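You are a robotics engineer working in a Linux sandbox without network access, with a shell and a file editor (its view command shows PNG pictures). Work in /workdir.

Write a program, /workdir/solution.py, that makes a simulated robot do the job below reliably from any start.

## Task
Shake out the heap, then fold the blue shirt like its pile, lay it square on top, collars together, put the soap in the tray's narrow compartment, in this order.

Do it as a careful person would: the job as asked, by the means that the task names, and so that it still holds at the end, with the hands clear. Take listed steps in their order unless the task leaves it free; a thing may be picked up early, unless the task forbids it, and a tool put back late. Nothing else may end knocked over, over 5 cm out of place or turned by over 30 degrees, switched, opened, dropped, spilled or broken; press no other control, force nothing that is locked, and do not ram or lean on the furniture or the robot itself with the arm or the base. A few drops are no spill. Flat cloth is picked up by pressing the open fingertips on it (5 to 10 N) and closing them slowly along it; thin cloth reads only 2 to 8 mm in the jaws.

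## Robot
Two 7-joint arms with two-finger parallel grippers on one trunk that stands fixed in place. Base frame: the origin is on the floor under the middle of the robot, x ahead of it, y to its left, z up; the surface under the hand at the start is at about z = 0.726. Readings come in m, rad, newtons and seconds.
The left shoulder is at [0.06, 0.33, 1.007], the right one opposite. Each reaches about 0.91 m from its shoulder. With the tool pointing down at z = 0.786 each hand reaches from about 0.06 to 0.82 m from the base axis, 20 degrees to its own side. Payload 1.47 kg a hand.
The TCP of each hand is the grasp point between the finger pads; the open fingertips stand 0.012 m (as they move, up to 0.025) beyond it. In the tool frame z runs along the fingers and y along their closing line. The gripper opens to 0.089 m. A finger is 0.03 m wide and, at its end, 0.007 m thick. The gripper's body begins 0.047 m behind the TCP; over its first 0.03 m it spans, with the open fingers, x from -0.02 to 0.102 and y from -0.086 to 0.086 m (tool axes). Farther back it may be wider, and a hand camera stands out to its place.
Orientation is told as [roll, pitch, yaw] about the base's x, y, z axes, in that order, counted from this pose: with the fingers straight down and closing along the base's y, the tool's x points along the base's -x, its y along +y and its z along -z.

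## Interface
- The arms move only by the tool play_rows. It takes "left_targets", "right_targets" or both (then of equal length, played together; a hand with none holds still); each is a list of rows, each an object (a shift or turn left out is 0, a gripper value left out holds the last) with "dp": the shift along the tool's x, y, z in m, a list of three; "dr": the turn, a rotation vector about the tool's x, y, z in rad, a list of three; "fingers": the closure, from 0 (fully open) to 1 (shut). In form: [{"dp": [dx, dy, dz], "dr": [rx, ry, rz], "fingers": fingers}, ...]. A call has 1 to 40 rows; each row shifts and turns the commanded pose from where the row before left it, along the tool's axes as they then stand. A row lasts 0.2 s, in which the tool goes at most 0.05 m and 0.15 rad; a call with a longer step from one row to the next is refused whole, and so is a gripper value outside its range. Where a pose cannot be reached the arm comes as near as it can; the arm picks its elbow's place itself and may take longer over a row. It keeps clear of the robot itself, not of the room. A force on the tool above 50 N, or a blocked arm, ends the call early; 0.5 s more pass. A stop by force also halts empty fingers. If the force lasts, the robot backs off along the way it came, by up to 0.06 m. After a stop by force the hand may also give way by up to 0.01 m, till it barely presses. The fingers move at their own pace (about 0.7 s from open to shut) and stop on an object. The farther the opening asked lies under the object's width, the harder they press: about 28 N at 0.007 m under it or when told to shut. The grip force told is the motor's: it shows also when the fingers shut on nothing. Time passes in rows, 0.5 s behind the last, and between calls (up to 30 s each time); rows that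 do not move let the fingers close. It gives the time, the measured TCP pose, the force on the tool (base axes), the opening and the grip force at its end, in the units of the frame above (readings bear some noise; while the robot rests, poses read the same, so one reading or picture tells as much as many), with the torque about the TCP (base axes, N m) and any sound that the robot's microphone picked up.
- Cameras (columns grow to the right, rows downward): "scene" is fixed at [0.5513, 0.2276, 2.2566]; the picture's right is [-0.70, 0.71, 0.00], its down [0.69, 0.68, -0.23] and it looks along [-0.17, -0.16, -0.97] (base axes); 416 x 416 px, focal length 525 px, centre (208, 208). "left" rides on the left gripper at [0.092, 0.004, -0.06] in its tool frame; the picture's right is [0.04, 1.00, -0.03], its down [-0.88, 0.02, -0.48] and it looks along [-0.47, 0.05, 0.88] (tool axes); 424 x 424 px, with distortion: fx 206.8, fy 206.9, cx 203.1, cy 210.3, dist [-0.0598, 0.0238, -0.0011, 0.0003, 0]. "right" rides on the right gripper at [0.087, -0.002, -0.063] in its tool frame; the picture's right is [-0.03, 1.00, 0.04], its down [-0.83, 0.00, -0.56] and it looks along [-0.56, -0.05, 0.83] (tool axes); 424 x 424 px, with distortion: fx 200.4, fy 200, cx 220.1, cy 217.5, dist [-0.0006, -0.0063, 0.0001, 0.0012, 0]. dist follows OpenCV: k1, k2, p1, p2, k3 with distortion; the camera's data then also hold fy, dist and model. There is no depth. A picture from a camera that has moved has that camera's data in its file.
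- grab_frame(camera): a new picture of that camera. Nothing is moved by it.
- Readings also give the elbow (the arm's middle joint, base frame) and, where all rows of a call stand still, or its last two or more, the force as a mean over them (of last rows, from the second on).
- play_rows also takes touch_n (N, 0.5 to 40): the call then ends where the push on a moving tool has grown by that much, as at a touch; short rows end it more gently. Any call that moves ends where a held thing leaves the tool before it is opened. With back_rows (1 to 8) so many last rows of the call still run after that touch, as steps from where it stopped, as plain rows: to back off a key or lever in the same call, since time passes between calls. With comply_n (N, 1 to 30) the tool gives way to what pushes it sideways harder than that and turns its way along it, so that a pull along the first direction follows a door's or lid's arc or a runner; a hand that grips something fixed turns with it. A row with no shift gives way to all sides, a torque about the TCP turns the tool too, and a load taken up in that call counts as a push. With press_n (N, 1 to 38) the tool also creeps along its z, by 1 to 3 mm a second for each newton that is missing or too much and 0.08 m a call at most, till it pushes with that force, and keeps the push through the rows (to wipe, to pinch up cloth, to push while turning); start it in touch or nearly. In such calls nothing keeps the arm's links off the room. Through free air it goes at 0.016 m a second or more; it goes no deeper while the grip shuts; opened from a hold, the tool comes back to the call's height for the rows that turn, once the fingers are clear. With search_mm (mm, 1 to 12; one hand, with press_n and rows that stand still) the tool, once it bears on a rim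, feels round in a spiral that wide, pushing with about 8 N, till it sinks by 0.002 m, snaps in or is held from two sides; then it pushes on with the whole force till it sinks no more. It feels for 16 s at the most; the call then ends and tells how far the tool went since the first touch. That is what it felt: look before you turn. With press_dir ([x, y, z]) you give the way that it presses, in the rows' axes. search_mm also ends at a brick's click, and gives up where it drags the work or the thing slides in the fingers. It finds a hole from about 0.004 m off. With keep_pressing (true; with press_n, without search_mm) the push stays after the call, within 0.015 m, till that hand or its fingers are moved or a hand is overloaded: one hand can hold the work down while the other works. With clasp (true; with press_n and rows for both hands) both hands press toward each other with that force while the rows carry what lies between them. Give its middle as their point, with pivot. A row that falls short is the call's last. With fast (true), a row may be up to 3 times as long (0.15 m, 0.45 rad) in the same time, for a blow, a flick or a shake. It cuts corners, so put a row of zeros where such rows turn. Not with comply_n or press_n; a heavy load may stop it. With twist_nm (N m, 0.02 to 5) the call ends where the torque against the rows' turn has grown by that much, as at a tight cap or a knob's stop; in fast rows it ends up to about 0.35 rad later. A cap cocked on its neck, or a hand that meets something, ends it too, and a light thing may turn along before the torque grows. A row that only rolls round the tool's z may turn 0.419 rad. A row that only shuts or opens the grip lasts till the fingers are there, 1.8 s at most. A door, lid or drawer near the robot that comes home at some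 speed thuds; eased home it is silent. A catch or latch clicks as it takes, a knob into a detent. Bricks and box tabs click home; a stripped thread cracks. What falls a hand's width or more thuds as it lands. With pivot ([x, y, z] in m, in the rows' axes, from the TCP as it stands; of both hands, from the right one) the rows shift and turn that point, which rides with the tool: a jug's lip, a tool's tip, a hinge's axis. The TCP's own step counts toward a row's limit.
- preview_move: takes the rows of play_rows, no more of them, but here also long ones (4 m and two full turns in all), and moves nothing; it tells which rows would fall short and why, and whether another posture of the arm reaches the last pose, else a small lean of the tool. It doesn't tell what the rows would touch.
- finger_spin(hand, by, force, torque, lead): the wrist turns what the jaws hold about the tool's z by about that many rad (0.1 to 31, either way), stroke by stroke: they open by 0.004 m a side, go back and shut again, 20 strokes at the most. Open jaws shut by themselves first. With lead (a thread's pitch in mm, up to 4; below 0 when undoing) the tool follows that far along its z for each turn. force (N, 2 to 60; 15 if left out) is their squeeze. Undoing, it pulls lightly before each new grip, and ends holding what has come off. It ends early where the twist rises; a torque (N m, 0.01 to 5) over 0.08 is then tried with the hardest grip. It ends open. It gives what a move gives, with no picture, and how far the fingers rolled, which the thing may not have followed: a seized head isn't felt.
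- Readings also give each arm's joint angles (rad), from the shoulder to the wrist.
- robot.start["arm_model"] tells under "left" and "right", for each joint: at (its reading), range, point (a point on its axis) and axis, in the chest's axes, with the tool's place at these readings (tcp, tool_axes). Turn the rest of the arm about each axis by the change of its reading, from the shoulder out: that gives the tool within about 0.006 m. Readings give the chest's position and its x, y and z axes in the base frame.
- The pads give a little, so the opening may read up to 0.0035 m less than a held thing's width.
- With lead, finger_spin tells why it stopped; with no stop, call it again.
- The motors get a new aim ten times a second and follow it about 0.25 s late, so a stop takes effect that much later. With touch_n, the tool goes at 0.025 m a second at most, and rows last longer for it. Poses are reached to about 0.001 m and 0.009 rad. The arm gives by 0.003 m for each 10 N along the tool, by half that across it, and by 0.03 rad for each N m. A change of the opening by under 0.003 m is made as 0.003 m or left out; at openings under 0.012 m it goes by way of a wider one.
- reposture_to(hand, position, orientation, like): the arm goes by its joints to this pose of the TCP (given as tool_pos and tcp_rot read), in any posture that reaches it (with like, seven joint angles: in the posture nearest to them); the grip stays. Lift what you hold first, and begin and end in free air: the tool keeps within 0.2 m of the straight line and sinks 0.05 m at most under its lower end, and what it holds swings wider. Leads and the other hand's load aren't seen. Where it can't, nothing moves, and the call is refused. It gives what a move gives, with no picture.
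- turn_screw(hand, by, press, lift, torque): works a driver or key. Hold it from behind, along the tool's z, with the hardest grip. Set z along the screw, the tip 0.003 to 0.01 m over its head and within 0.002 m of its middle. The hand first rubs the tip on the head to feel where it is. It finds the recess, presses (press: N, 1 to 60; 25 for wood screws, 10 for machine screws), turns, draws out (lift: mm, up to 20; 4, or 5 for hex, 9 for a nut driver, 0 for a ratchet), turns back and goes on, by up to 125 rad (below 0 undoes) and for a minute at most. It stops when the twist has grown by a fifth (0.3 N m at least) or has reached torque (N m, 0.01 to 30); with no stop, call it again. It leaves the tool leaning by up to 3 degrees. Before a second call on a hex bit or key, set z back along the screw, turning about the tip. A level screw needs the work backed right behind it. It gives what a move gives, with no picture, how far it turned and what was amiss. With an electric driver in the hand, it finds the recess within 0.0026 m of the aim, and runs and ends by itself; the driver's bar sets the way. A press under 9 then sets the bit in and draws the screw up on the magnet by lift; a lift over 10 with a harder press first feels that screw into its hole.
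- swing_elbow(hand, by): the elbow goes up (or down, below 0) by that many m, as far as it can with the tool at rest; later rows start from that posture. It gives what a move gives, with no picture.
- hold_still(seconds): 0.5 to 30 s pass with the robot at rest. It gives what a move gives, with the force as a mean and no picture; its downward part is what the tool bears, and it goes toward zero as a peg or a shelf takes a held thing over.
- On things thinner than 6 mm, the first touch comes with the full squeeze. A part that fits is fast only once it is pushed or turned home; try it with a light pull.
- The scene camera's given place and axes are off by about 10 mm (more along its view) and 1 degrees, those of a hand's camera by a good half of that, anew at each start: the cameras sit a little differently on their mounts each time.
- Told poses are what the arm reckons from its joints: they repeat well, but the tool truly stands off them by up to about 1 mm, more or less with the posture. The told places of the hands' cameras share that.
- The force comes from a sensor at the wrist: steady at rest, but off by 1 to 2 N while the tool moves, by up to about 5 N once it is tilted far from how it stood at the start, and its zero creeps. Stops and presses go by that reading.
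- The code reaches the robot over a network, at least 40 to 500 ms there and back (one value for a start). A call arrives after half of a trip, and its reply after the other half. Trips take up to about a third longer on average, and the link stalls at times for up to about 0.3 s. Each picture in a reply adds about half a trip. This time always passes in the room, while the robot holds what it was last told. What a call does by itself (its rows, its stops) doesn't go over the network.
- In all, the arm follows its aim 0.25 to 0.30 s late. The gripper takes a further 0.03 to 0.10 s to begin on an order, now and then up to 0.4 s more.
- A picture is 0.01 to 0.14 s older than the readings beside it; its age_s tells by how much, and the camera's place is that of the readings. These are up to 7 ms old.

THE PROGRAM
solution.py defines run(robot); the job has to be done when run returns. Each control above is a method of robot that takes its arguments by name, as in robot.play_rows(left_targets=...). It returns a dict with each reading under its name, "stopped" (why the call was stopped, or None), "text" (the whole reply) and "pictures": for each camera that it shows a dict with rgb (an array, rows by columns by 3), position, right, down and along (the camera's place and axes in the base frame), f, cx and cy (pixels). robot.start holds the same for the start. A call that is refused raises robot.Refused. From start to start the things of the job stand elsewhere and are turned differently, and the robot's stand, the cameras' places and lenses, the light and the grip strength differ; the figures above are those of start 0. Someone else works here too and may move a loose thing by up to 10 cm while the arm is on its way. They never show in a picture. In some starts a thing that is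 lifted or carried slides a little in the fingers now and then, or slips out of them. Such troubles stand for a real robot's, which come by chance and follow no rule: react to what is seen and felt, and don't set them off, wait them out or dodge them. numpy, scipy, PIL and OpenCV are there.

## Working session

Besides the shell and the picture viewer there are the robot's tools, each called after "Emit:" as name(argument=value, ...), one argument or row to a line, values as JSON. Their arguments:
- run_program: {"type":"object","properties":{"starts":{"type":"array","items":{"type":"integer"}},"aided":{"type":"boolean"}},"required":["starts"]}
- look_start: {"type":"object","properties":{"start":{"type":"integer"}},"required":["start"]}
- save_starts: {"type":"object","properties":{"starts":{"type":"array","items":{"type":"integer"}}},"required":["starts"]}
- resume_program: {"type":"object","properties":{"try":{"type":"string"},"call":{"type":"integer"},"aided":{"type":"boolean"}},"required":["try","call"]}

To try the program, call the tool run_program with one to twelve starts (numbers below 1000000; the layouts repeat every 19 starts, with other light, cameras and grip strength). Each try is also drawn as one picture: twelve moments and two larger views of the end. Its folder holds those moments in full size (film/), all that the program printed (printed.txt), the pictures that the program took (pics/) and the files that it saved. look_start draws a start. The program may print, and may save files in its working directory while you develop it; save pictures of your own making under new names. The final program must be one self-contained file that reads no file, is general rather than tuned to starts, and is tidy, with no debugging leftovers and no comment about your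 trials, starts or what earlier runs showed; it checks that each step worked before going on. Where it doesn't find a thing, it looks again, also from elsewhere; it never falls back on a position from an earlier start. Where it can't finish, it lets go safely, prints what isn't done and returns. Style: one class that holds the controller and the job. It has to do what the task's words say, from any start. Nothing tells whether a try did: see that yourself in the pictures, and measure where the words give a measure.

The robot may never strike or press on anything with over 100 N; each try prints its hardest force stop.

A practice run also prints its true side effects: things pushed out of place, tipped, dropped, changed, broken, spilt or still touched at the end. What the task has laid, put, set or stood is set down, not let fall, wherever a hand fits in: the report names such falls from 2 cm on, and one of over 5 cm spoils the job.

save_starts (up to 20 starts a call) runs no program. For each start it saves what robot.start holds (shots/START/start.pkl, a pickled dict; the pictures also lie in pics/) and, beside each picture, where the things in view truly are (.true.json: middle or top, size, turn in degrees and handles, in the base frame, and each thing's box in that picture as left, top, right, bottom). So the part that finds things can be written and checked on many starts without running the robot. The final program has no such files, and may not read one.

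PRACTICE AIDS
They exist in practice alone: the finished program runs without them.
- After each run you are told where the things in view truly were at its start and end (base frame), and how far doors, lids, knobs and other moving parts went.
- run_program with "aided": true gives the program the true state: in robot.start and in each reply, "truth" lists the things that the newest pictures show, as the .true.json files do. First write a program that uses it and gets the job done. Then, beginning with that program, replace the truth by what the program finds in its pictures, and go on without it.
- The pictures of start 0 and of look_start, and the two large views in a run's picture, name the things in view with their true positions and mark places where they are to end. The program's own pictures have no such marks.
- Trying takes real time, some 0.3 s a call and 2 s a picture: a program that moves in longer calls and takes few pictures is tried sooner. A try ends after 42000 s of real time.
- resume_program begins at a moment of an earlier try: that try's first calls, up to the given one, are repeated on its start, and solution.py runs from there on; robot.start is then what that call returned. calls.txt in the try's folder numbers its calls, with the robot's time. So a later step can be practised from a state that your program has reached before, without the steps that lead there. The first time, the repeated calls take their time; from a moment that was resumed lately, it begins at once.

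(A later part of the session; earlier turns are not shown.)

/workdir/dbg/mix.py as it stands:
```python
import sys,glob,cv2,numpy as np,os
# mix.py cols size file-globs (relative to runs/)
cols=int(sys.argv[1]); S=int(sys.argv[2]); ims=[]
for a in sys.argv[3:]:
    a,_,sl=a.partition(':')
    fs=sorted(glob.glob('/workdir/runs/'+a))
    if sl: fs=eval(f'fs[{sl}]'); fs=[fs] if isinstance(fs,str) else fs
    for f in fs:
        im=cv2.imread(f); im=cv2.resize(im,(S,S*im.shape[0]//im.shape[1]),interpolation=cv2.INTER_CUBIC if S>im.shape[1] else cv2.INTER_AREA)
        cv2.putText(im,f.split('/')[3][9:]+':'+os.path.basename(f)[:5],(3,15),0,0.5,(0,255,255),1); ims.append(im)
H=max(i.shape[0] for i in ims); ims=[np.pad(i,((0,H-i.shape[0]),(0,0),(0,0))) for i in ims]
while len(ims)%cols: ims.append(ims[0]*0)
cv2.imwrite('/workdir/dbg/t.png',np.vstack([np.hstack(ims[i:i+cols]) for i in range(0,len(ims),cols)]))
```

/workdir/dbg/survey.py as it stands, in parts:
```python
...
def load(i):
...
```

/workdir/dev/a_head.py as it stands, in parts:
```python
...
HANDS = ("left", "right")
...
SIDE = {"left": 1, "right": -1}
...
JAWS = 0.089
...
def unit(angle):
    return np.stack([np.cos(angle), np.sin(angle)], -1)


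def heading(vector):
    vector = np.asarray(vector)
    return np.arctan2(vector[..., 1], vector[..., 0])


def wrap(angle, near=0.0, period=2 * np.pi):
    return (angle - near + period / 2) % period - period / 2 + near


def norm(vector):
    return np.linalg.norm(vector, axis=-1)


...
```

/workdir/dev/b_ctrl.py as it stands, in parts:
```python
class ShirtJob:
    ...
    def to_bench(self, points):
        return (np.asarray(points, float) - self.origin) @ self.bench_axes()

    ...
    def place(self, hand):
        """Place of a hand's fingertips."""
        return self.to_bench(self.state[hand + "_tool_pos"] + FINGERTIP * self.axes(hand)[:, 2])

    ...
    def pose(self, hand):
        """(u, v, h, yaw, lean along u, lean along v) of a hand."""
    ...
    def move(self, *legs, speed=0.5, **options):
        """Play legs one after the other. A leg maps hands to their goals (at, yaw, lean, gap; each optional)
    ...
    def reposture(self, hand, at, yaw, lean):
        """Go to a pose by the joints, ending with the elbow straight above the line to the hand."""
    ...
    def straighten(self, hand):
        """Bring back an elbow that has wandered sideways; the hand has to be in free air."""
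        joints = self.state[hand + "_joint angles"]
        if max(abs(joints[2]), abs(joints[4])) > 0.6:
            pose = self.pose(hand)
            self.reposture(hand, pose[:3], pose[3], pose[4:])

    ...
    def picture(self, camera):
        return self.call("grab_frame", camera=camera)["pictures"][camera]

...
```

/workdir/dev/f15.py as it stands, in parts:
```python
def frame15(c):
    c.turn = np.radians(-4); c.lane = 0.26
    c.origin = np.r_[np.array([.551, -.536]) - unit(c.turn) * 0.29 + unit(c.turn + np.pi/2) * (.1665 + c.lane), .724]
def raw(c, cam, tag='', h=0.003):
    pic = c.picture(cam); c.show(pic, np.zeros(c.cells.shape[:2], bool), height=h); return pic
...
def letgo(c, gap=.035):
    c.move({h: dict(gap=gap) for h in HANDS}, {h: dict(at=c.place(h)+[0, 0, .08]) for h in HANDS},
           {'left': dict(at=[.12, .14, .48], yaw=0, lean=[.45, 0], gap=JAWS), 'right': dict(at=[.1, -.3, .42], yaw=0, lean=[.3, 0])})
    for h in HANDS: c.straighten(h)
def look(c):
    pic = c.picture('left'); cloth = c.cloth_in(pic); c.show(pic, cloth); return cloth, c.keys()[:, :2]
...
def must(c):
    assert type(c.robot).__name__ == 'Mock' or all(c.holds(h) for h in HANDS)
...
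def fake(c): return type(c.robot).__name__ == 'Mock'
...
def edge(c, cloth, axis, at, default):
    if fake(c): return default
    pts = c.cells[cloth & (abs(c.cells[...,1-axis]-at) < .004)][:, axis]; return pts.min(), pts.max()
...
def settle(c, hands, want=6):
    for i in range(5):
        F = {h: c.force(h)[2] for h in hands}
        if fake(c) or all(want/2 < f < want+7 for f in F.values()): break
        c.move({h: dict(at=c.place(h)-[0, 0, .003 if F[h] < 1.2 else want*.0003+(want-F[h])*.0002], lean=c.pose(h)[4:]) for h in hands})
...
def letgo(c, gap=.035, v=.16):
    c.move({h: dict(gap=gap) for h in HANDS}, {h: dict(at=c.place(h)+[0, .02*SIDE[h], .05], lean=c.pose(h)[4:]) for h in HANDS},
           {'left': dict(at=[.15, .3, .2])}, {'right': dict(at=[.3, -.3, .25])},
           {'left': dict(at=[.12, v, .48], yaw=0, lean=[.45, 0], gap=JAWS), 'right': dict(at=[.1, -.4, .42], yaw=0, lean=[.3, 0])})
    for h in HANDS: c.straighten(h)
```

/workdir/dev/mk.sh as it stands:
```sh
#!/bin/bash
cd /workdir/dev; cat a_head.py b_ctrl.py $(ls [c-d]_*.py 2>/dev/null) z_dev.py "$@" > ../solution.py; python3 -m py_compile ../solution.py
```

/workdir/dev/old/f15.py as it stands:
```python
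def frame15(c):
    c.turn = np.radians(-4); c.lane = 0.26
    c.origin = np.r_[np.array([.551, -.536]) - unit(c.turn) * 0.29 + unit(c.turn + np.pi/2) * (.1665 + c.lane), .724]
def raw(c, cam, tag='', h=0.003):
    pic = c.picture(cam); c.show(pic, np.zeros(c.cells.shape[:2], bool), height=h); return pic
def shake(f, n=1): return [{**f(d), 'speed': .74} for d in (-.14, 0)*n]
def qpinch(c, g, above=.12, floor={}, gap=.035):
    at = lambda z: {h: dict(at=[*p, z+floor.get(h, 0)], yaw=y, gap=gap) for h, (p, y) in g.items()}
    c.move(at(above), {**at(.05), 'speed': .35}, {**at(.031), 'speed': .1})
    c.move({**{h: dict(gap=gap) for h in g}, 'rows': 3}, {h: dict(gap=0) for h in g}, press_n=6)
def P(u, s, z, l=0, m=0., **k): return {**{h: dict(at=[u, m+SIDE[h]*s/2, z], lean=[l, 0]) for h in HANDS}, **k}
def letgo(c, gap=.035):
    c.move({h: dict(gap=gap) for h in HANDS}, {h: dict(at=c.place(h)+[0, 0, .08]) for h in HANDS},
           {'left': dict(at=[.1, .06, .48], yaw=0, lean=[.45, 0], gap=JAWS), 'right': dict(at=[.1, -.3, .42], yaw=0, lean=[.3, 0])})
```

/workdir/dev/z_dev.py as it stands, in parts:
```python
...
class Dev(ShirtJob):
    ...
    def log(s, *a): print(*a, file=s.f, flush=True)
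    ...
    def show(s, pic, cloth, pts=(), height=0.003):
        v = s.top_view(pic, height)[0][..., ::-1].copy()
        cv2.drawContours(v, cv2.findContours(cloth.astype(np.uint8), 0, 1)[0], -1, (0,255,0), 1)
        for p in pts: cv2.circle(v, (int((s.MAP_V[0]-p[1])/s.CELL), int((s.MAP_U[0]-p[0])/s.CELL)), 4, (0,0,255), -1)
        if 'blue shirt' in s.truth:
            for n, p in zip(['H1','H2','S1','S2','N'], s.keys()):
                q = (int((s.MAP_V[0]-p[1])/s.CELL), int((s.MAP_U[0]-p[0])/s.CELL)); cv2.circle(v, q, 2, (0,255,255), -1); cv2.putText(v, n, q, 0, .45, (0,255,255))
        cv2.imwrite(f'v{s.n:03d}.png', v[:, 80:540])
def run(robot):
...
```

```bash
cd /workdir; cut -c1-150 runs/017*/log.txt | tail -n +8 | tr -s ' '; python3 dbg/mix.py 4 440 '017*/v*.png' '017*/pics/*scene.png:-1:'
```

```text
[8] play 12s t=91.8 l:[ 0.086 -0.077 0.004] w=39.9 F=[-1.6 0.8 5.8] r:[ 0.421 -0.074 0.001] w=40.3 F=[-0.6 0.6 3.2]
[9] play 95s t=97.8 l:[ 0.087 -0.078 0.005] w=4.9 F=[-0.3 -0. 5.8] r:[ 0.421 -0.075 0.003] w=4.2 F=[-0.4 0.4 3.8]
[10] play 43s t=101.7 l:[0.252 0.352 0.628] w=4.2 F=[1.4 0.1 0. ] r:[ 0.251 -0.172 0.628] w=4.2 F=[-0.6 0.8 -0.5]
[11] play 24s t=103.9 l:[0.25 0.367 0.63 ] w=4.2 F=[ 1.4 -0.6 -0.1] r:[ 0.25 -0.188 0.631] w=4.2 F=[-0.4 1.6 -0.5]
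[12] play 15s t=105.2 l:[0.25 0.38 0.63] w=4.2 F=[ 1.5 -1.6 -0.1] r:[ 0.249 -0.2 0.63 ] w=4.2 F=[-0.4 2.4 -0.9]
[13] play 68s t=111.1 l:[0.003 0.379 0.015] w=4.2 F=[ 0.1 -1.3 -0.1] r:[ 0.002 -0.202 0.016] w=3.4 F=[0.3 0.8 1.7]
[14] play 29s t=116.1 l:[0.122 0.162 0.479] w=88.9 F=[1.1 0.4 0.5] r:[ 0.1 -0.402 0.418] w=35.0 F=[-0.5 0.2 0.1]
[15] pic left [44, -20, 0] [4, -20, 2] [11, 28, 0] [47, 31, 1] [12, 41, 2] 0.81
[0.284 0.378] [ 0.402 -0.18 ]
[16] play 9s t=119.6 l:[0.284 0.379 0.002] w=40.3 F=[-1. -0.6 2.7] r:[ 0.402 -0.177 0.002] w=39.9 F=[-0.5 0.6 2.5]
[17] play 14s t=120.8 l:[0.285 0.379 0.002] w=40.3 F=[-3.5 -0.1 7.6] r:[ 0.402 -0.178 0.002] w=39.9 F=[-1.1 0.9 5.1]
[18] play 83s t=126.8 l:[0.286 0.377 0.003] w=4.9 F=[-1.2 -1. 8.2] r:[ 0.403 -0.179 0.002] w=4.2 F=[-1.2 0.4 6.6]
[19] play 37s t=129.6 l:[0.249 0.366 0.625] w=4.2 F=[ 1.4 -0.5 -0.1] r:[ 0.25 -0.187 0.626] w=4.2 F=[-0.7 1.6 0. ]
[20] play 14s t=130.8 l:[0.251 0.377 0.63 ] w=4.2 F=[ 1.6 -1.8 -0.3] r:[ 0.251 -0.197 0.631] w=4.2 F=[-0.4 2.9 -0.7]
[21] play 60s t=135.8 l:[0.001 0.378 0.015] w=4.2 F=[-0.3 -2. 0.4] r:[-0. -0.199 0.015] w=3.4 F=[0.3 2.1 0.9]
[22] play 24s t=140.0 l:[0.12 0.16 0.48] w=88.5 F=[1. 0.3 0.5] r:[ 0.099 -0.399 0.42 ] w=35.0 F=[-0.6 -0.1 -0.1]
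[23] repo 2s t=143.0 l:[0.12 0.159 0.48 ] w=88.5 F=[1. 0.6 0.3]
[24] pic left [3, -18, 3] [40, -23, 0] [49, 29, 1] [13, 28, 1] [14, 42, 3] 0.8
[0.277 0.376] [ 0.3 -0.204]
[25] play 9s t=146.6 l:[0.276 0.379 0.002] w=45.2 F=[-0.5 -0.3 2.1] r:[ 0.302 -0.205 0.002] w=44.8 F=[-0.6 1.2 2.7]
[26] play 14s t=147.8 l:[0.276 0.379 0.001] w=45.6 F=[-1.6 -0.2 5.8] r:[ 0.303 -0.205 0.001] w=45.2 F=[-2. 0.8 7.5]
[27] play 81s t=153.8 l:[0.278 0.379 0.003] w=4.6 F=[-1.3 -0.2 6.6] r:[ 0.304 -0.206 0.002] w=3.4 F=[-2.2 0.1 9.6]
[28] play 39s t=157.0 l:[0.25 0.472 0.545] w=4.2 F=[ 1. 0.4 -0.4] r:[ 0.251 -0.127 0.545] w=3.4 F=[-0.7 0.9 -0.6]
[29] play 13s t=158.2 l:[0.25 0.486 0.549] w=4.2 F=[ 1.1 -1.7 -0.5] r:[ 0.25 -0.137 0.551] w=3.4 F=[-0.6 2.9 -0.9]
[30] play 54s t=163.2 l:[0.4 0.491 0.016] w=4.2 F=[-0.3 -2.7 -0.1] r:[ 0.4 -0.139 0.016] w=3.4 F=[-0.1 2.4 0.2]
[31] play 23s t=168.3 l:[0.12 0.16 0.479] w=88.5 F=[1.1 0.7 0.1] r:[ 0.1 -0.401 0.419] w=35.0 F=[-0.1 0.2 -0.1]
[32] pic left [8, -14, 1] [37, -14, 0] [26, 38, 0] [-3, 38, 1] [29, 53, 0] 0.73
[0.14 0.46] [ 0.14 -0.11]
[33] play 8s t=171.8 l:[0.141 0.461 0.001] w=44.8 F=[-1.4 -0.5 3.9] r:[ 0.141 -0.109 0.001] w=44.8 F=[-0.6 -0. 2.2]
[34] play 12s t=173.0 l:[0.141 0.461 0.001] w=45.2 F=[-2.1 0.6 7. ] r:[ 0.141 -0.109 0.001] w=45.2 F=[-1.5 -0.5 7.6]
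[35] play 80s t=179.1 l:[0.143 0.461 0.002] w=4.2 F=[-0.2 0.1 8.3] r:[ 0.142 -0.109 0.002] w=4.9 F=[-1.7 0.4 11. ]
[36] play 60s t=183.9 l:[0.138 0.475 0.013] w=4.2 F=[-0.4 -1.2 -0.3] r:[ 0.139 -0.126 0.011] w=4.6 F=[-0.3 1.4 1. ]
[37] play 23s t=188.8 l:[0.121 0.158 0.478] w=88.9 F=[0.8 0.8 0.1] r:[ 0.101 -0.399 0.421] w=34.6 F=[-0.4 0.3 -0.1]
[38] pic left [16, -15, 0] [37, -14, 0] [26, 38, 0] [27, 40, 1] [28, 53, 0] 0.6
[39] play 9s t=193.2 l:[0.151 0.184 0.008] w=35.7 F=[-0.1 -0.2 1.6] r:[0.411 0.18 0.01 ] w=35.0 F=[-1.1 -1.1 6.6]
[40] play 20s t=194.5 l:[0.151 0.183 0.007] w=35.7 F=[-0.2 0.5 4.6] r:[0.41 0.181 0.01 ] w=35.0 F=[-1.7 -1.3 8.2]
[41] play 96s t=200.5 l:[0.151 0.183 0.008] w=4.2 F=[-0.1 -0.9 5.4] r:[0.41 0.182 0.008] w=2.7 F=[-2.9 0.3 6.9]
[42] play 59s t=204.7 l:[0.153 0.183 0.022] w=4.2 F=[0.1 0.3 0.3] r:[0.404 0.18 0.02 ] w=2.3 F=[-0.8 1.1 0.6]
[43] play 28s t=210.2 l:[0.121 0.159 0.479] w=88.9 F=[0.7 0.9 0.2] r:[ 0.1 -0.399 0.422] w=34.6 F=[-0.6 0.4 -0.1]
[44] repo 3s t=213.4 r:[ 0.1 -0.399 0.422] w=34.6 F=[-0.2 0.1 -0.2]
[45] pic left [13, 15, 0] [35, 15, 0] [26, 38, 0] [27, 39, 1] [28, 51, 0] 0.34
[46] play 6s t=219.9 r:[ 0.311 -0.293 0.002] w=89.7 F=[-0. -8.3 3. ]
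[47] play 2s t=222.3 r:[ 0.311 -0.304 0.147] w=88.9 F=[-0.4 -0.2 0. ]
[48] repo 2s t=225.0 r:[ 0.1 -0.3 0.45] w=88.9 F=[-0.4 0.1 0.3]
[49] pic right [13, 15, 0] [35, 15, 0] [26, 38, 0] [27, 39, 1] [28, 51, 0] 0.34
[50] pic left [13, 15, 0] [35, 15, 0] [26, 38, 0] [27, 39, 1] [28, 51, 0] 0.34
[ 0.048 -0.098] -0.06981317007977318
[51] play 3s t=229.5 r:[ 0.049 -0.098 0.007] w=3.0 F=[-0.9 -0.7 0.1]
[52] play 15s t=237.7 r:[ 0.278 -0.388 0.008] w=18.6 F=[-0.4 -5.8 -0.3]
[53] play 3s t=240.0 r:[ 0.28 -0.376 0.152] w=39.5 F=[-0.3 0.4 0.2]
[54] pic left [13, 15, 0] [35, 15, 0] [26, 38, 0] [27, 39, 1] [28, 51, 0] 0.34
[ 0.422 -0.133] -0.4886921905584123
Traceback (most recent call last):
 File "solution.py", line 294, in run
 try: experiment(c)
 ~~~~~~~~~~^^^
 File "solution.py", line 393, in experiment
 assert abs(th) < .3 and abs(T[0]-u) < .06
 ^^^^^^^^^^^^^^^^^^^^^^^^^^^^^^^^^^
AssertionError
```

View /workdir/dbg/t.png

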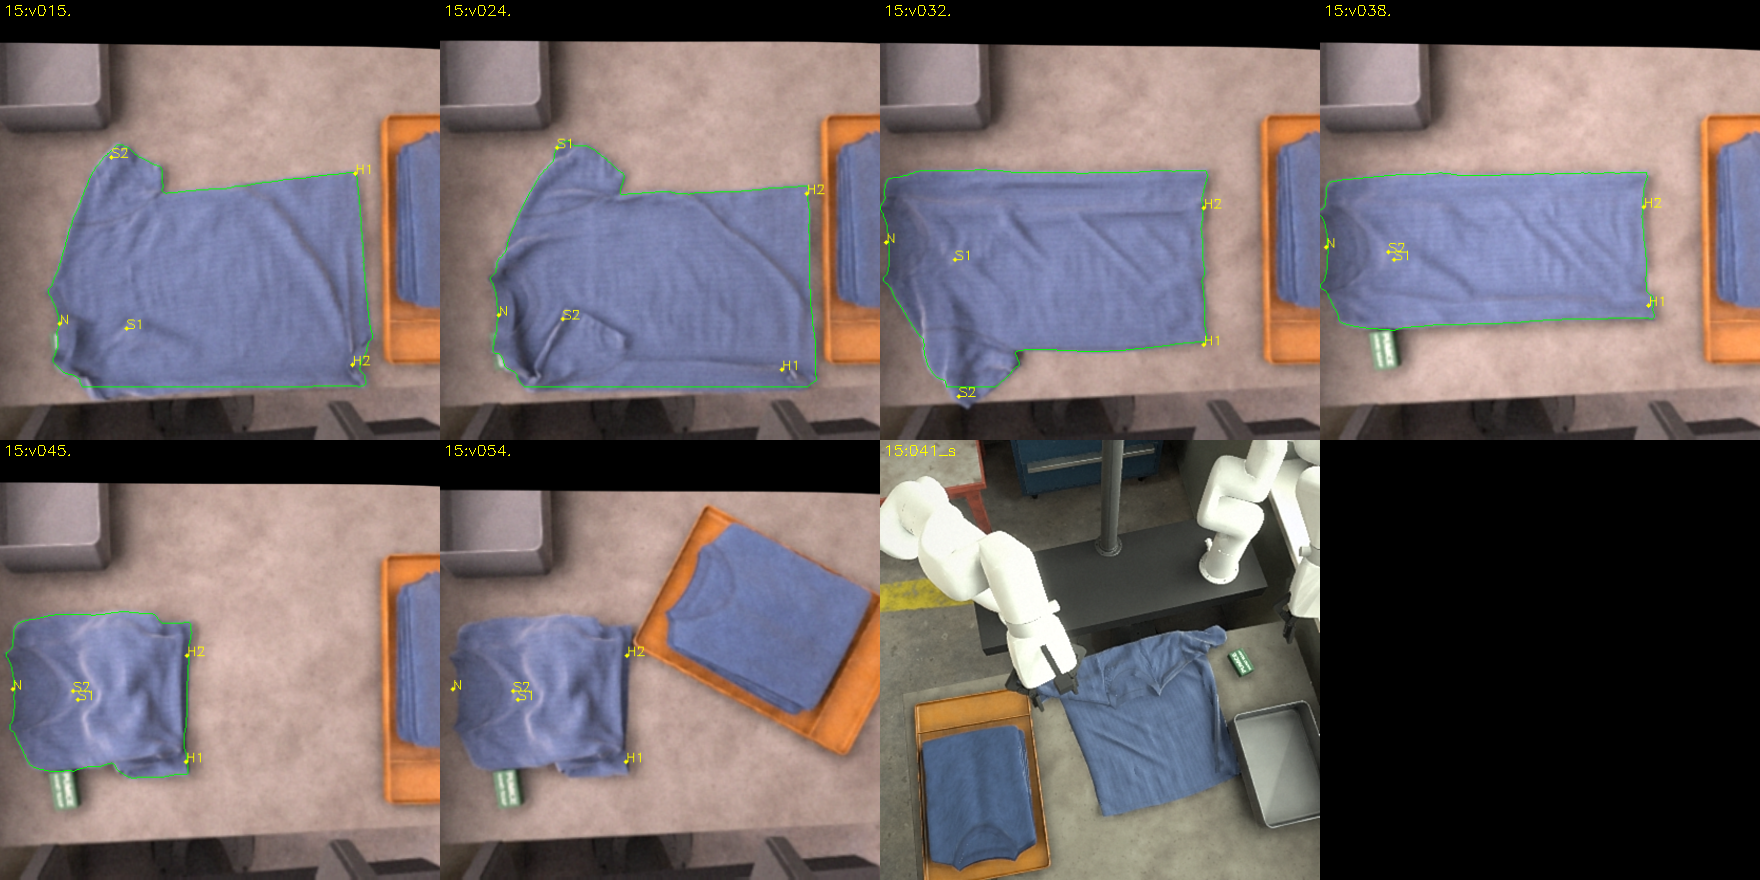

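```bash
cd /workdir; head -4 runs/017*/log.txt | cut -c1-200; python3 - <<'E'
import pickle,glob
h=pickle.load(open('runs/017_start15/hist.pkl','rb'))
print(h[26][1]); print(h[26][2]['text'][:260]); print(h[2][2]['stopped'])
E
```

```text
[1] repo 3s t=71.9  r:[ 0.1  -0.3   0.42] w=62.3 F=[-0.4  0.6 -0.2]
[2] repo 1s t=73.7  l:[0.149 0.2   0.399] w=61.6 F=[0.5 0.3 0.2]
[3] play 3s t=77.5  row 13 (left hand): the held thing left the tool; the commanded pose is now the l:[0.047 0.464 0.041] w=39.9 F=[-0.4 -0.3  0.1]
[4] repo 2s t=79.8  l:[0.249 0.305 0.149] w=39.9 F=[2.5 0.7 0.5]
{'left_targets': [{'dp': [0.0, 0.0, 0.0], 'dr': [0.0, 0.0, 0.0], 'fingers': 1.0}], 'right_targets': [{'dp': [0.0, 0.0, 0.0], 'dr': [0.0, 0.0, 0.0], 'fingers': 1.0}]}
t: 153.8
left_tool_pos: [0.5948, 0.268, 0.7515]
left_tcp_rot: [0.002, 0.0, 1.497]
left_wrist_force: [-1.3, -0.1, 6.6]
left_mean force: [-1.05, -0.09, 6.62]
left_torque: [-0.04, -0.07, -0.02]
left_gripper_width: 0.0046
left_finger_force: 7.4
left_joint angles: 
stopped in row 13 (left hand): the held thing left the tool; the commanded pose is now the measured one
```

```bash
cd /workdir; python3 - <<'E'
import pickle,glob
for run,idx in (('017',[7,8,9,10,16,17,18,19,39,40,41,50]),('015',[17,18,19,20]),('007',[3,4,5,6])):
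    h=pickle.load(open(f'runs/{run}_start15/hist.pkl','rb'))
    for i in idx:
        r=h[i][2]; print(run,i+1,r['t'],r['left_gripper_width'],r['left_finger_force'],r['right_gripper_width'],r['right_finger_force'])
h=pickle.load(open('runs/017_start15/hist.pkl','rb')); print(h[26][2]['text'][-330:])
E
```

```text
017 8 91.8 0.0399 0.5 0.0403 1.1
017 9 97.8 0.0049 6.3 0.0042 8.7
017 10 101.7 0.0042 4.6 0.0042 9.4
017 11 103.9 0.0042 5.0 0.0042 9.0
017 17 120.8 0.0403 0.4 0.0399 0.5
017 18 126.8 0.0049 6.3 0.0042 25.1
017 19 129.6 0.0042 3.3 0.0042 24.7
017 20 130.8 0.0042 4.0 0.0042 25.0
017 40 194.5 0.0357 0.2 0.035 1.3
017 41 200.5 0.0042 25.4 0.0027 10.5
017 42 204.7 0.0042 24.5 0.0023 10.3
017 51 229.5 0.0889 0.0 0.003 22.6
015 18 123.9 0.0399 0.1 0.0395 0.1
015 19 126.2 0.0023 24.6 0.0049 25.2
015 20 128.8 0.0023 25.1 0.0046 25.1
015 21 130.1 0.0023 24.9 0.0046 25.2
007 4 77.2 0.035 0.1 0.0353 0.0
007 5 80.2 0.003 25.3 0.0034 24.6
007 6 83.4 0.003 25.1 0.0034 25.0
007 7 84.6 0.003 24.5 0.0034 24.8
w: [0.249, -0.376, 1.2331]
left joints allow a turn about the tool's z of: [2.094, -5.236]
right joints allow a turn about the tool's z of: [5.236, -2.269]
chest position: [-0.0004, -0.0, 1.007]
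chest axes: [[1.0, 0.0, 0.0004], [0.0, 1.0, 0.0], [-0.0004, 0.0, 1.0]]
hardest press of base, trunk or arm so far: 62 N
stops so far: 1
```

```bash
cd /workdir; python3 - <<'E'
import pickle,glob,re
for f in sorted(glob.glob('runs/0*/hist.pkl')):
    h=pickle.load(open(f,'rb')); last=None; out=[]
    for i,e in enumerate(h):
        r=e[2] if isinstance(e,tuple) and len(e)>2 else None
        if not isinstance(r,dict) or 'left_tool_pos' not in r: continue
        m=re.search(r'hardest press.*?(\d+) N',r['text']); m=m and m.group(1)
        if m!=last: out.append((i+1,m)); last=m
    if out: print(f,out)
E
```

```text
runs/004_start15/hist.pkl [(7, '62')]
runs/007_start15/hist.pkl [(1, '62')]
runs/008_start15/hist.pkl [(1, '62')]
runs/009_start15/hist.pkl [(1, '62')]
runs/010_start15/hist.pkl [(1, '62')]
runs/011_start15/hist.pkl [(1, '62')]
runs/014_start15/hist.pkl [(1, '62')]
runs/015_start15/hist.pkl [(1, '62')]
runs/016_start15/hist.pkl [(2, '62')]
runs/017_start15/hist.pkl [(1, '62')]
```

```bash
cd /workdir/dev; sed -i 's/v\[:, 80:540\]/v[60:, 50:600]/' z_dev.py; cat >> f15.py <<'E'
def stay(c, h, dz=0, **k): return dict(at=c.place(h)+[0, 0, dz], lean=c.pose(h)[4:], **k)
def qpinch(c, g, above=.10, gap=.04, tilt=0, floor=0, **k):
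    at = lambda z: {h: dict(at=[*p, z+tilt*.015+floor], yaw=y, gap=gap, lean=tilt*unit(y)) for h, (p, y) in g.items()}
    c.move(at(above), {**at(.02), 'speed': .35}, {**at(.0), 'speed': .1}); settle(c, g)
    c.move({**{h: stay(c, h, .0005, gap=0) for h in g}, 'rows': 3})
def wrench(c, C0, t0, C1, t1, half=.26):
    d = np.sign(t1-t0); e = C1-C0; P = (C0+C1)/2+np.array([-e[1], e[0]])/2/np.tan((t1-t0)/2); G = C0-(half-.003)*unit(t0)
    R = lambda t, z, a, **k: {'right': dict(at=[*(P+norm(G-P)*unit(heading(G-P)+t-t0)), z], yaw=t-d*a-np.pi*(d < 0), gap=JAWS), **k}
    c.move(R(t0, .1, .9), R(t0, -.005, .9, speed=.15), R(t0, -.005, .33, speed=.15))
    c.move(*[R(t, -.005, .33) for t in np.linspace(t0, t1, 13)[1:]], speed=.15)
    c.move(R(t1, -.005, .7, speed=.15), R(t1, .15, .7))
E
cat > e15.py <<'E'
def experiment(c):
    frame15(c); f = fake(c); cloth, K = look(c)
    vc = .18; a, b = edge(c, cloth, 0, vc, (.13, .43)); s = b-a-.06; u = (a+b)/2
    qpinch(c, {'left': ([a+.026, vc], -.5), 'right': ([b-.026, vc], .6)}, gap=.04, tilt=.15, floor=.003); must(c)
    Q = lambda u, v, z, t=0, l=.15, y=-.5: {h: dict(at=[*([u, v]-SIDE[h]*s/2*unit(t)), z], **(dict(lean=l*unit(y), yaw=y) if h == 'left' else dict(lean=.15*unit(.6)))) for h in HANDS}
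    c.move(Q(u, vc+.03, .09), Q(u, vc+.19, .21), Q(u, vc+.19, .18), Q(u, vc, .03), speed=.2); letgo(c); cloth, K = look(c)
    vf = .15 if f else np.percentile(c.cells[cloth][:, 1], .5)
    C0, C1 = np.array([.29, -.4265]), np.array([u-.005, vf-.275]); wrench(c, C0, 0, C1, np.pi/2); c.straighten('right'); raw(c, 'left', h=.02)
    t = c.truth['orange van tray' if f else 'folded blue shirt']; T = c.to_bench(t['centre'])[:2]; th = wrap(np.radians(t['yaw'])-c.turn, 0, np.pi); c.log(T, th)
    if f: T, th = np.array([u, -.09]), 0
    assert abs(th) < .3 and abs(T[0]-u) < .06
    v = max(vf+.022, vc+.012); a, b = edge(c, cloth, 0, v, (.13, .41)); a = max(a, u-.15); s = b-a-.065
    qpinch(c, {'left': ([a+.03, v], -.9), 'right': ([b-.03, v], .6)}, gap=.04, tilt=.15, floor=.008); must(c)
    E = T-unit(th+np.pi/2)*.165
    c.move(Q(u, v, .08, y=-.9), Q(*(E+unit(th+np.pi/2)*.22), .08, th, .6, -1.1), speed=.12); c.picture('scene')
    c.move(Q(*E, .075, th, 1.05, -1.15), Q(*E, .06, th, 1.05, -1.15), speed=.12); must(c)
    letgo(c, v=0); raw(c, 'left', h=.055); c.picture('scene'); c.picture('right')
    t = c.truth['orange van tray']; C1, t1 = (C1, np.pi/2) if f else (c.to_bench(t['centre'])[:2], wrap(np.radians(t['yaw'])-c.turn, 0, np.pi)+np.pi/2); c.log(C1, t1)
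    wrench(c, C1, t1, C0, 0); c.reposture('right', [.2, -.4, .36], 0, [.45, 0]); c.picture('right')
E
./mk.sh f15.py e15.py; python3 mock.py 15
```

```text
15 t=57 
```

Emit:
resume_program(
  try="017_start15",
  call=69,
  aided=true,
)

```text
start 15: the program ran to its end; ended at 186 s after 1 calls; force stops 0; side effects: shirt basket hangs over the edge; picture: runs/018_start15/film.png
truly, at the start (base frame, m): blue shirt middle [0.498, -0.016, 0.764], its own corners (two of the hem, then the upper outer ends) [[0.41, -0.032, 0.726], [0.532, -0.028, 0.725], [0.48, -0.176, 0.73], [0.438, 0.034, 0.725]], the middle of its top edge [0.613, -0.063, 0.728], 13% lying open; soap middle [0.388, 0.294, 0.738], turned -168.0 degrees; tray's narrow compartment top [0.341, -0.521, 0.728], turned -94.0 degrees
truly, at the end (base frame, m): blue shirt middle [0.476, -0.249, 0.752], its own corners (two of the hem, then the upper outer ends) [[0.505, -0.151, 0.736], [0.642, -0.204, 0.726], [0.355, -0.329, 0.736], [0.525, -0.187, 0.739]], the middle of its top edge [0.442, -0.215, 0.725], 18% lying open; soap middle [0.357, 0.429, 0.738], turned 86.0 degrees; tray's narrow compartment top [0.341, -0.521, 0.728], turned -94.0 degrees
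```

```bash
cd /workdir; cut -c1-170 runs/018*/log.txt | tr -s ' '; python3 dbg/mix.py 4 460 '018*/v*.png' '018*/pics/*scene.png:-2:' '018*/pics/*right.png:-2:'
```

```text
[1] pic left [22, -5, 1] [36, -9, 0] [8, -23, 1] [24, -8, 2] [16, -11, 0] 0.18
Traceback (most recent call last):
 File "solution.py", line 294, in run
 try: experiment(c)
 ~~~~~~~~~~^^^
 File "solution.py", line 379, in experiment
 vc = .18; a, b = edge(c, cloth, 0, vc, (.13, .43)); s = b-a-.06; u = (a+b)/2
 ~~~~^^^^^^^^^^^^^^^^^^^^^^^^^^^^^
 File "solution.py", line 344, in edge
 pts = c.cells[cloth & (abs(c.cells[...,1-axis]-at) < .004)][:, axis]; return pts.min(), pts.max()
 ~~~~~~~^^
ValueError: zero-size array to reduction operation minimum which has no identity
```

View /workdir/dbg/t.png

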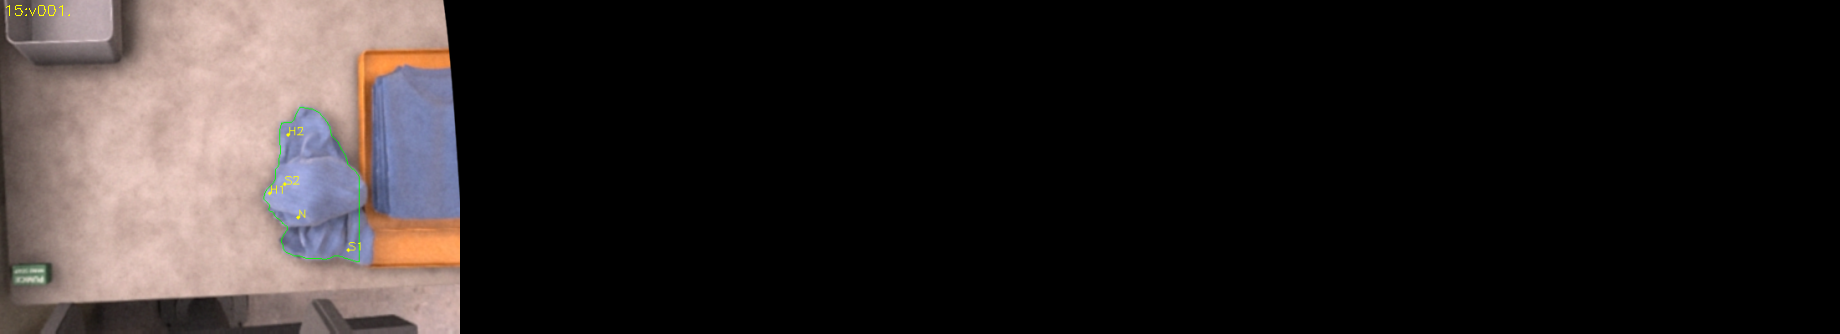

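```bash
cd /workdir/dev; (sed -n '1,12p' e14.py; tail -n +3 e15.py) > e16.py; sed -i 's/vc = .18; /vc = .18 if f else c.cells[cloth \& (c.cells[..., 0] > .12)][:, 1].max()-.36; /' e16.py; ./mk.sh f15.py e16.py; python3 mock.py 15
```

```text
15 t=148 8:arms=-0.008 10:arms=0.005 32:rwhip=0.753
```

Emit:
resume_program(
  try="004_start15",
  call=31,
  aided=true,
)

```text
start 15: the program ran to its end; ended at 263 s after 64 calls; force stops 0; side effects: shirt basket hangs over the edge; picture: runs/019_start15/film.png
truly, at the start (base frame, m): blue shirt middle [0.498, -0.016, 0.764], its own corners (two of the hem, then the upper outer ends) [[0.41, -0.032, 0.726], [0.532, -0.028, 0.725], [0.48, -0.176, 0.73], [0.438, 0.034, 0.725]], the middle of its top edge [0.613, -0.063, 0.728], 13% lying open; soap middle [0.388, 0.294, 0.738], turned -168.0 degrees; tray's narrow compartment top [0.341, -0.521, 0.728], turned -94.0 degrees
truly, at the end (base frame, m): blue shirt middle [0.556, -0.529, 0.778], its own corners (two of the hem, then the upper outer ends) [[0.751, -0.497, 0.772], [0.648, -0.667, 0.784], [0.649, -0.505, 0.787], [0.598, -0.496, 0.789]], the middle of its top edge [0.73, -0.485, 0.782], 31% lying open; soap middle [0.358, 0.429, 0.738], turned 86.0 degrees; tray's narrow compartment top [0.339, -0.519, 0.728], turned -94.0 degrees; folded blue shirt middle [0.587, -0.541, 0.758], turned -93.0 degrees; orange van tray middle [0.548, -0.535, 0.734], turned -94.0 degrees; folded blue shirt middle [0.604, -0.54, 0.737], turned -96.0 degrees
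```

```bash
cd /workdir; cut -c1-170 runs/019*/log.txt | tr -s ' ' | tail -36; python3 dbg/mix.py 4 460 '019*/v*.png:-4:' '019*/pics/*scene.png:-2:' '019*/pics/*right.png:-2:'
```

```text
[32] pic left [7, -14, 1] [38, -11, 0] [26, 38, 0] [-3, 36, 0] [31, 53, 0] 0.72
[0.14 0.46] [ 0.14 -0.114]
[33] play 7s t=172.2 l:[0.139 0.46 0.001] w=45.6 F=[-1.5 -0.1 3.9] r:[ 0.14 -0.112 0.001] w=45.2 F=[-0.8 -0.1 3.9]
[34] play 31s t=175.2 l:[0.14 0.459 0.003] w=3.4 F=[-0.4 -0.1 6.4] r:[ 0.142 -0.112 0.003] w=4.2 F=[-0.3 0.6 5.1]
[35] play 45s t=179.3 l:[0.138 0.474 0.013] w=3.4 F=[ 0.2 -1.5 -0.1] r:[ 0.138 -0.129 0.013] w=4.2 F=[0.1 1.2 0.1]
[36] play 31s t=184.1 l:[0.12 0.159 0.48 ] w=88.9 F=[1.1 0.9 0.1] r:[ 0.102 -0.4 0.42 ] w=35.3 F=[-0.4 0.7 0.1]
[37] pic left [25, -20, 0] [38, -11, 0] [25, 38, 0] [25, 33, 1] [23, 47, 0] 0.52
[38] play 9s t=188.2 l:[0.169 0.144 0.006] w=40.3 F=[-0.3 0.4 1.5] r:[0.403 0.144 0.007] w=40.3 F=[-2.1 -0.2 6.8]
[39] play 13s t=189.5 l:[0.169 0.144 0.005] w=40.3 F=[-1.7 1.2 6.1] r:[0.403 0.144 0.006] w=40.3 F=[-1.8 -0.3 7.9]
[40] play 88s t=195.9 l:[0.17 0.144 0.006] w=3.4 F=[0.8 0.5 4.3] r:[0.404 0.143 0.008] w=4.9 F=[ 1.2 -0.8 7.5]
[41] play 60s t=201.2 l:[0.17 0.145 0.027] w=2.7 F=[ 0.2 0.4 -0.1] r:[0.397 0.144 0.024] w=4.9 F=[-0.5 0.5 0.3]
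[42] play 25s t=205.2 l:[0.121 0.161 0.48 ] w=88.9 F=[ 1.2 1.2 -0.3] r:[ 0.1 -0.402 0.417] w=35.0 F=[-0.1 0.5 -0.1]
[43] repo 1s t=207.6 r:[ 0.1 -0.402 0.417] w=35.0 F=[-0.5 -0. -0.1]
[44] pic left [25, 8, 1] [40, 17, 0] [25, 37, 0] [25, 32, 1] [23, 46, 0] 0.32
[45] play 3s t=211.9 r:[ 0.034 -0.427 -0.004] w=88.9 F=[ 2.7 -0.6 -1.5]
[46] play 9s t=215.5 r:[ 0.279 -0.439 -0.004] w=89.3 F=[-2.5 -1.2 4.7]
[47] play 2s t=217.6 r:[ 0.282 -0.438 0.147] w=88.5 F=[-0.6 -0.3 -0.2]
[48] pic left [25, 8, 1] [40, 17, 0] [25, 37, 0] [25, 32, 1] [23, 46, 0] 0.32
[ 0.289 -0.147] 0.0
[49] play 10s t=221.5 l:[0.177 0.157 0.012] w=40.3 F=[-0.5 0.8 3. ] r:[0.428 0.157 0.015] w=40.3 F=[-1.7 -0.1 6. ]
[50] play 15s t=222.7 l:[0.177 0.156 0.01 ] w=40.7 F=[-0.6 1.2 5.2] r:[0.427 0.157 0.015] w=40.3 F=[-1.8 -0.2 7.2]
[51] play 96s t=229.1 l:[0.178 0.156 0.01 ] w=4.9 F=[1.5 0.4 2.9] r:[0.427 0.157 0.012] w=4.2 F=[-1.2 0.7 5. ]
[52] play 51s t=232.9 l:[ 0.166 -0.09 0.078] w=2.3 F=[ 0.9 -0.2 -0.6] r:[ 0.411 -0.093 0.079] w=3.4 F=[-0.5 1. -0.2]
[53] pic scene [25, 7, 1] [41, 11, 0] [25, 14, 4] [25, 8, 5] [24, 21, 0] 0.29
[54] play 53s t=237.0 l:[ 0.165 -0.314 0.065] w=2.3 F=[ 1.2 -0.6 4.7] r:[ 0.413 -0.313 0.061] w=3.4 F=[-0.5 0.6 0.3]
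[55] play 49s t=242.7 l:[ 0.123 -0.003 0.478] w=88.5 F=[0.8 1.5 0. ] r:[ 0.101 -0.402 0.421] w=35.0 F=[-0.5 0.5 0.1]
[56] repo 2s t=246.4 l:[ 0.124 -0.003 0.478] w=88.5 F=[0.7 0.8 0. ]
[57] pic left [24, 1, 5] [41, -8, 6] [25, -9, 6] [24, -14, 7] [23, -1, 6] 0.3
[58] pic scene [24, 1, 5] [41, -8, 6] [25, -9, 6] [24, -14, 7] [23, -1, 6] 0.3
[59] pic right [24, 1, 5] [41, -8, 6] [25, -9, 6] [24, -14, 7] [23, -1, 6] 0.3
[ 0.284 -0.186] 1.5533430342749532
[60] play 3s t=252.1 r:[ 0.279 -0.439 -0.005] w=88.9 F=[-2.1 4.2 1.1]
[61] play 36s t=255.7 r:[ 0.034 -0.424 -0.005] w=88.9 F=[-0.2 0.1 -2.3]
[62] play 8s t=257.9 r:[ 0.033 -0.426 0.151] w=88.9 F=[-0.2 0.4 0.1]
[63] repo 2s t=261.7 r:[ 0.2 -0.4 0.36] w=88.5 F=[-0.6 0.1 -0.2]
[64] pic right [49, -37, 5] [40, -55, 6] [39, -39, 6] [33, -38, 7] [47, -36, 6] 0.31
```

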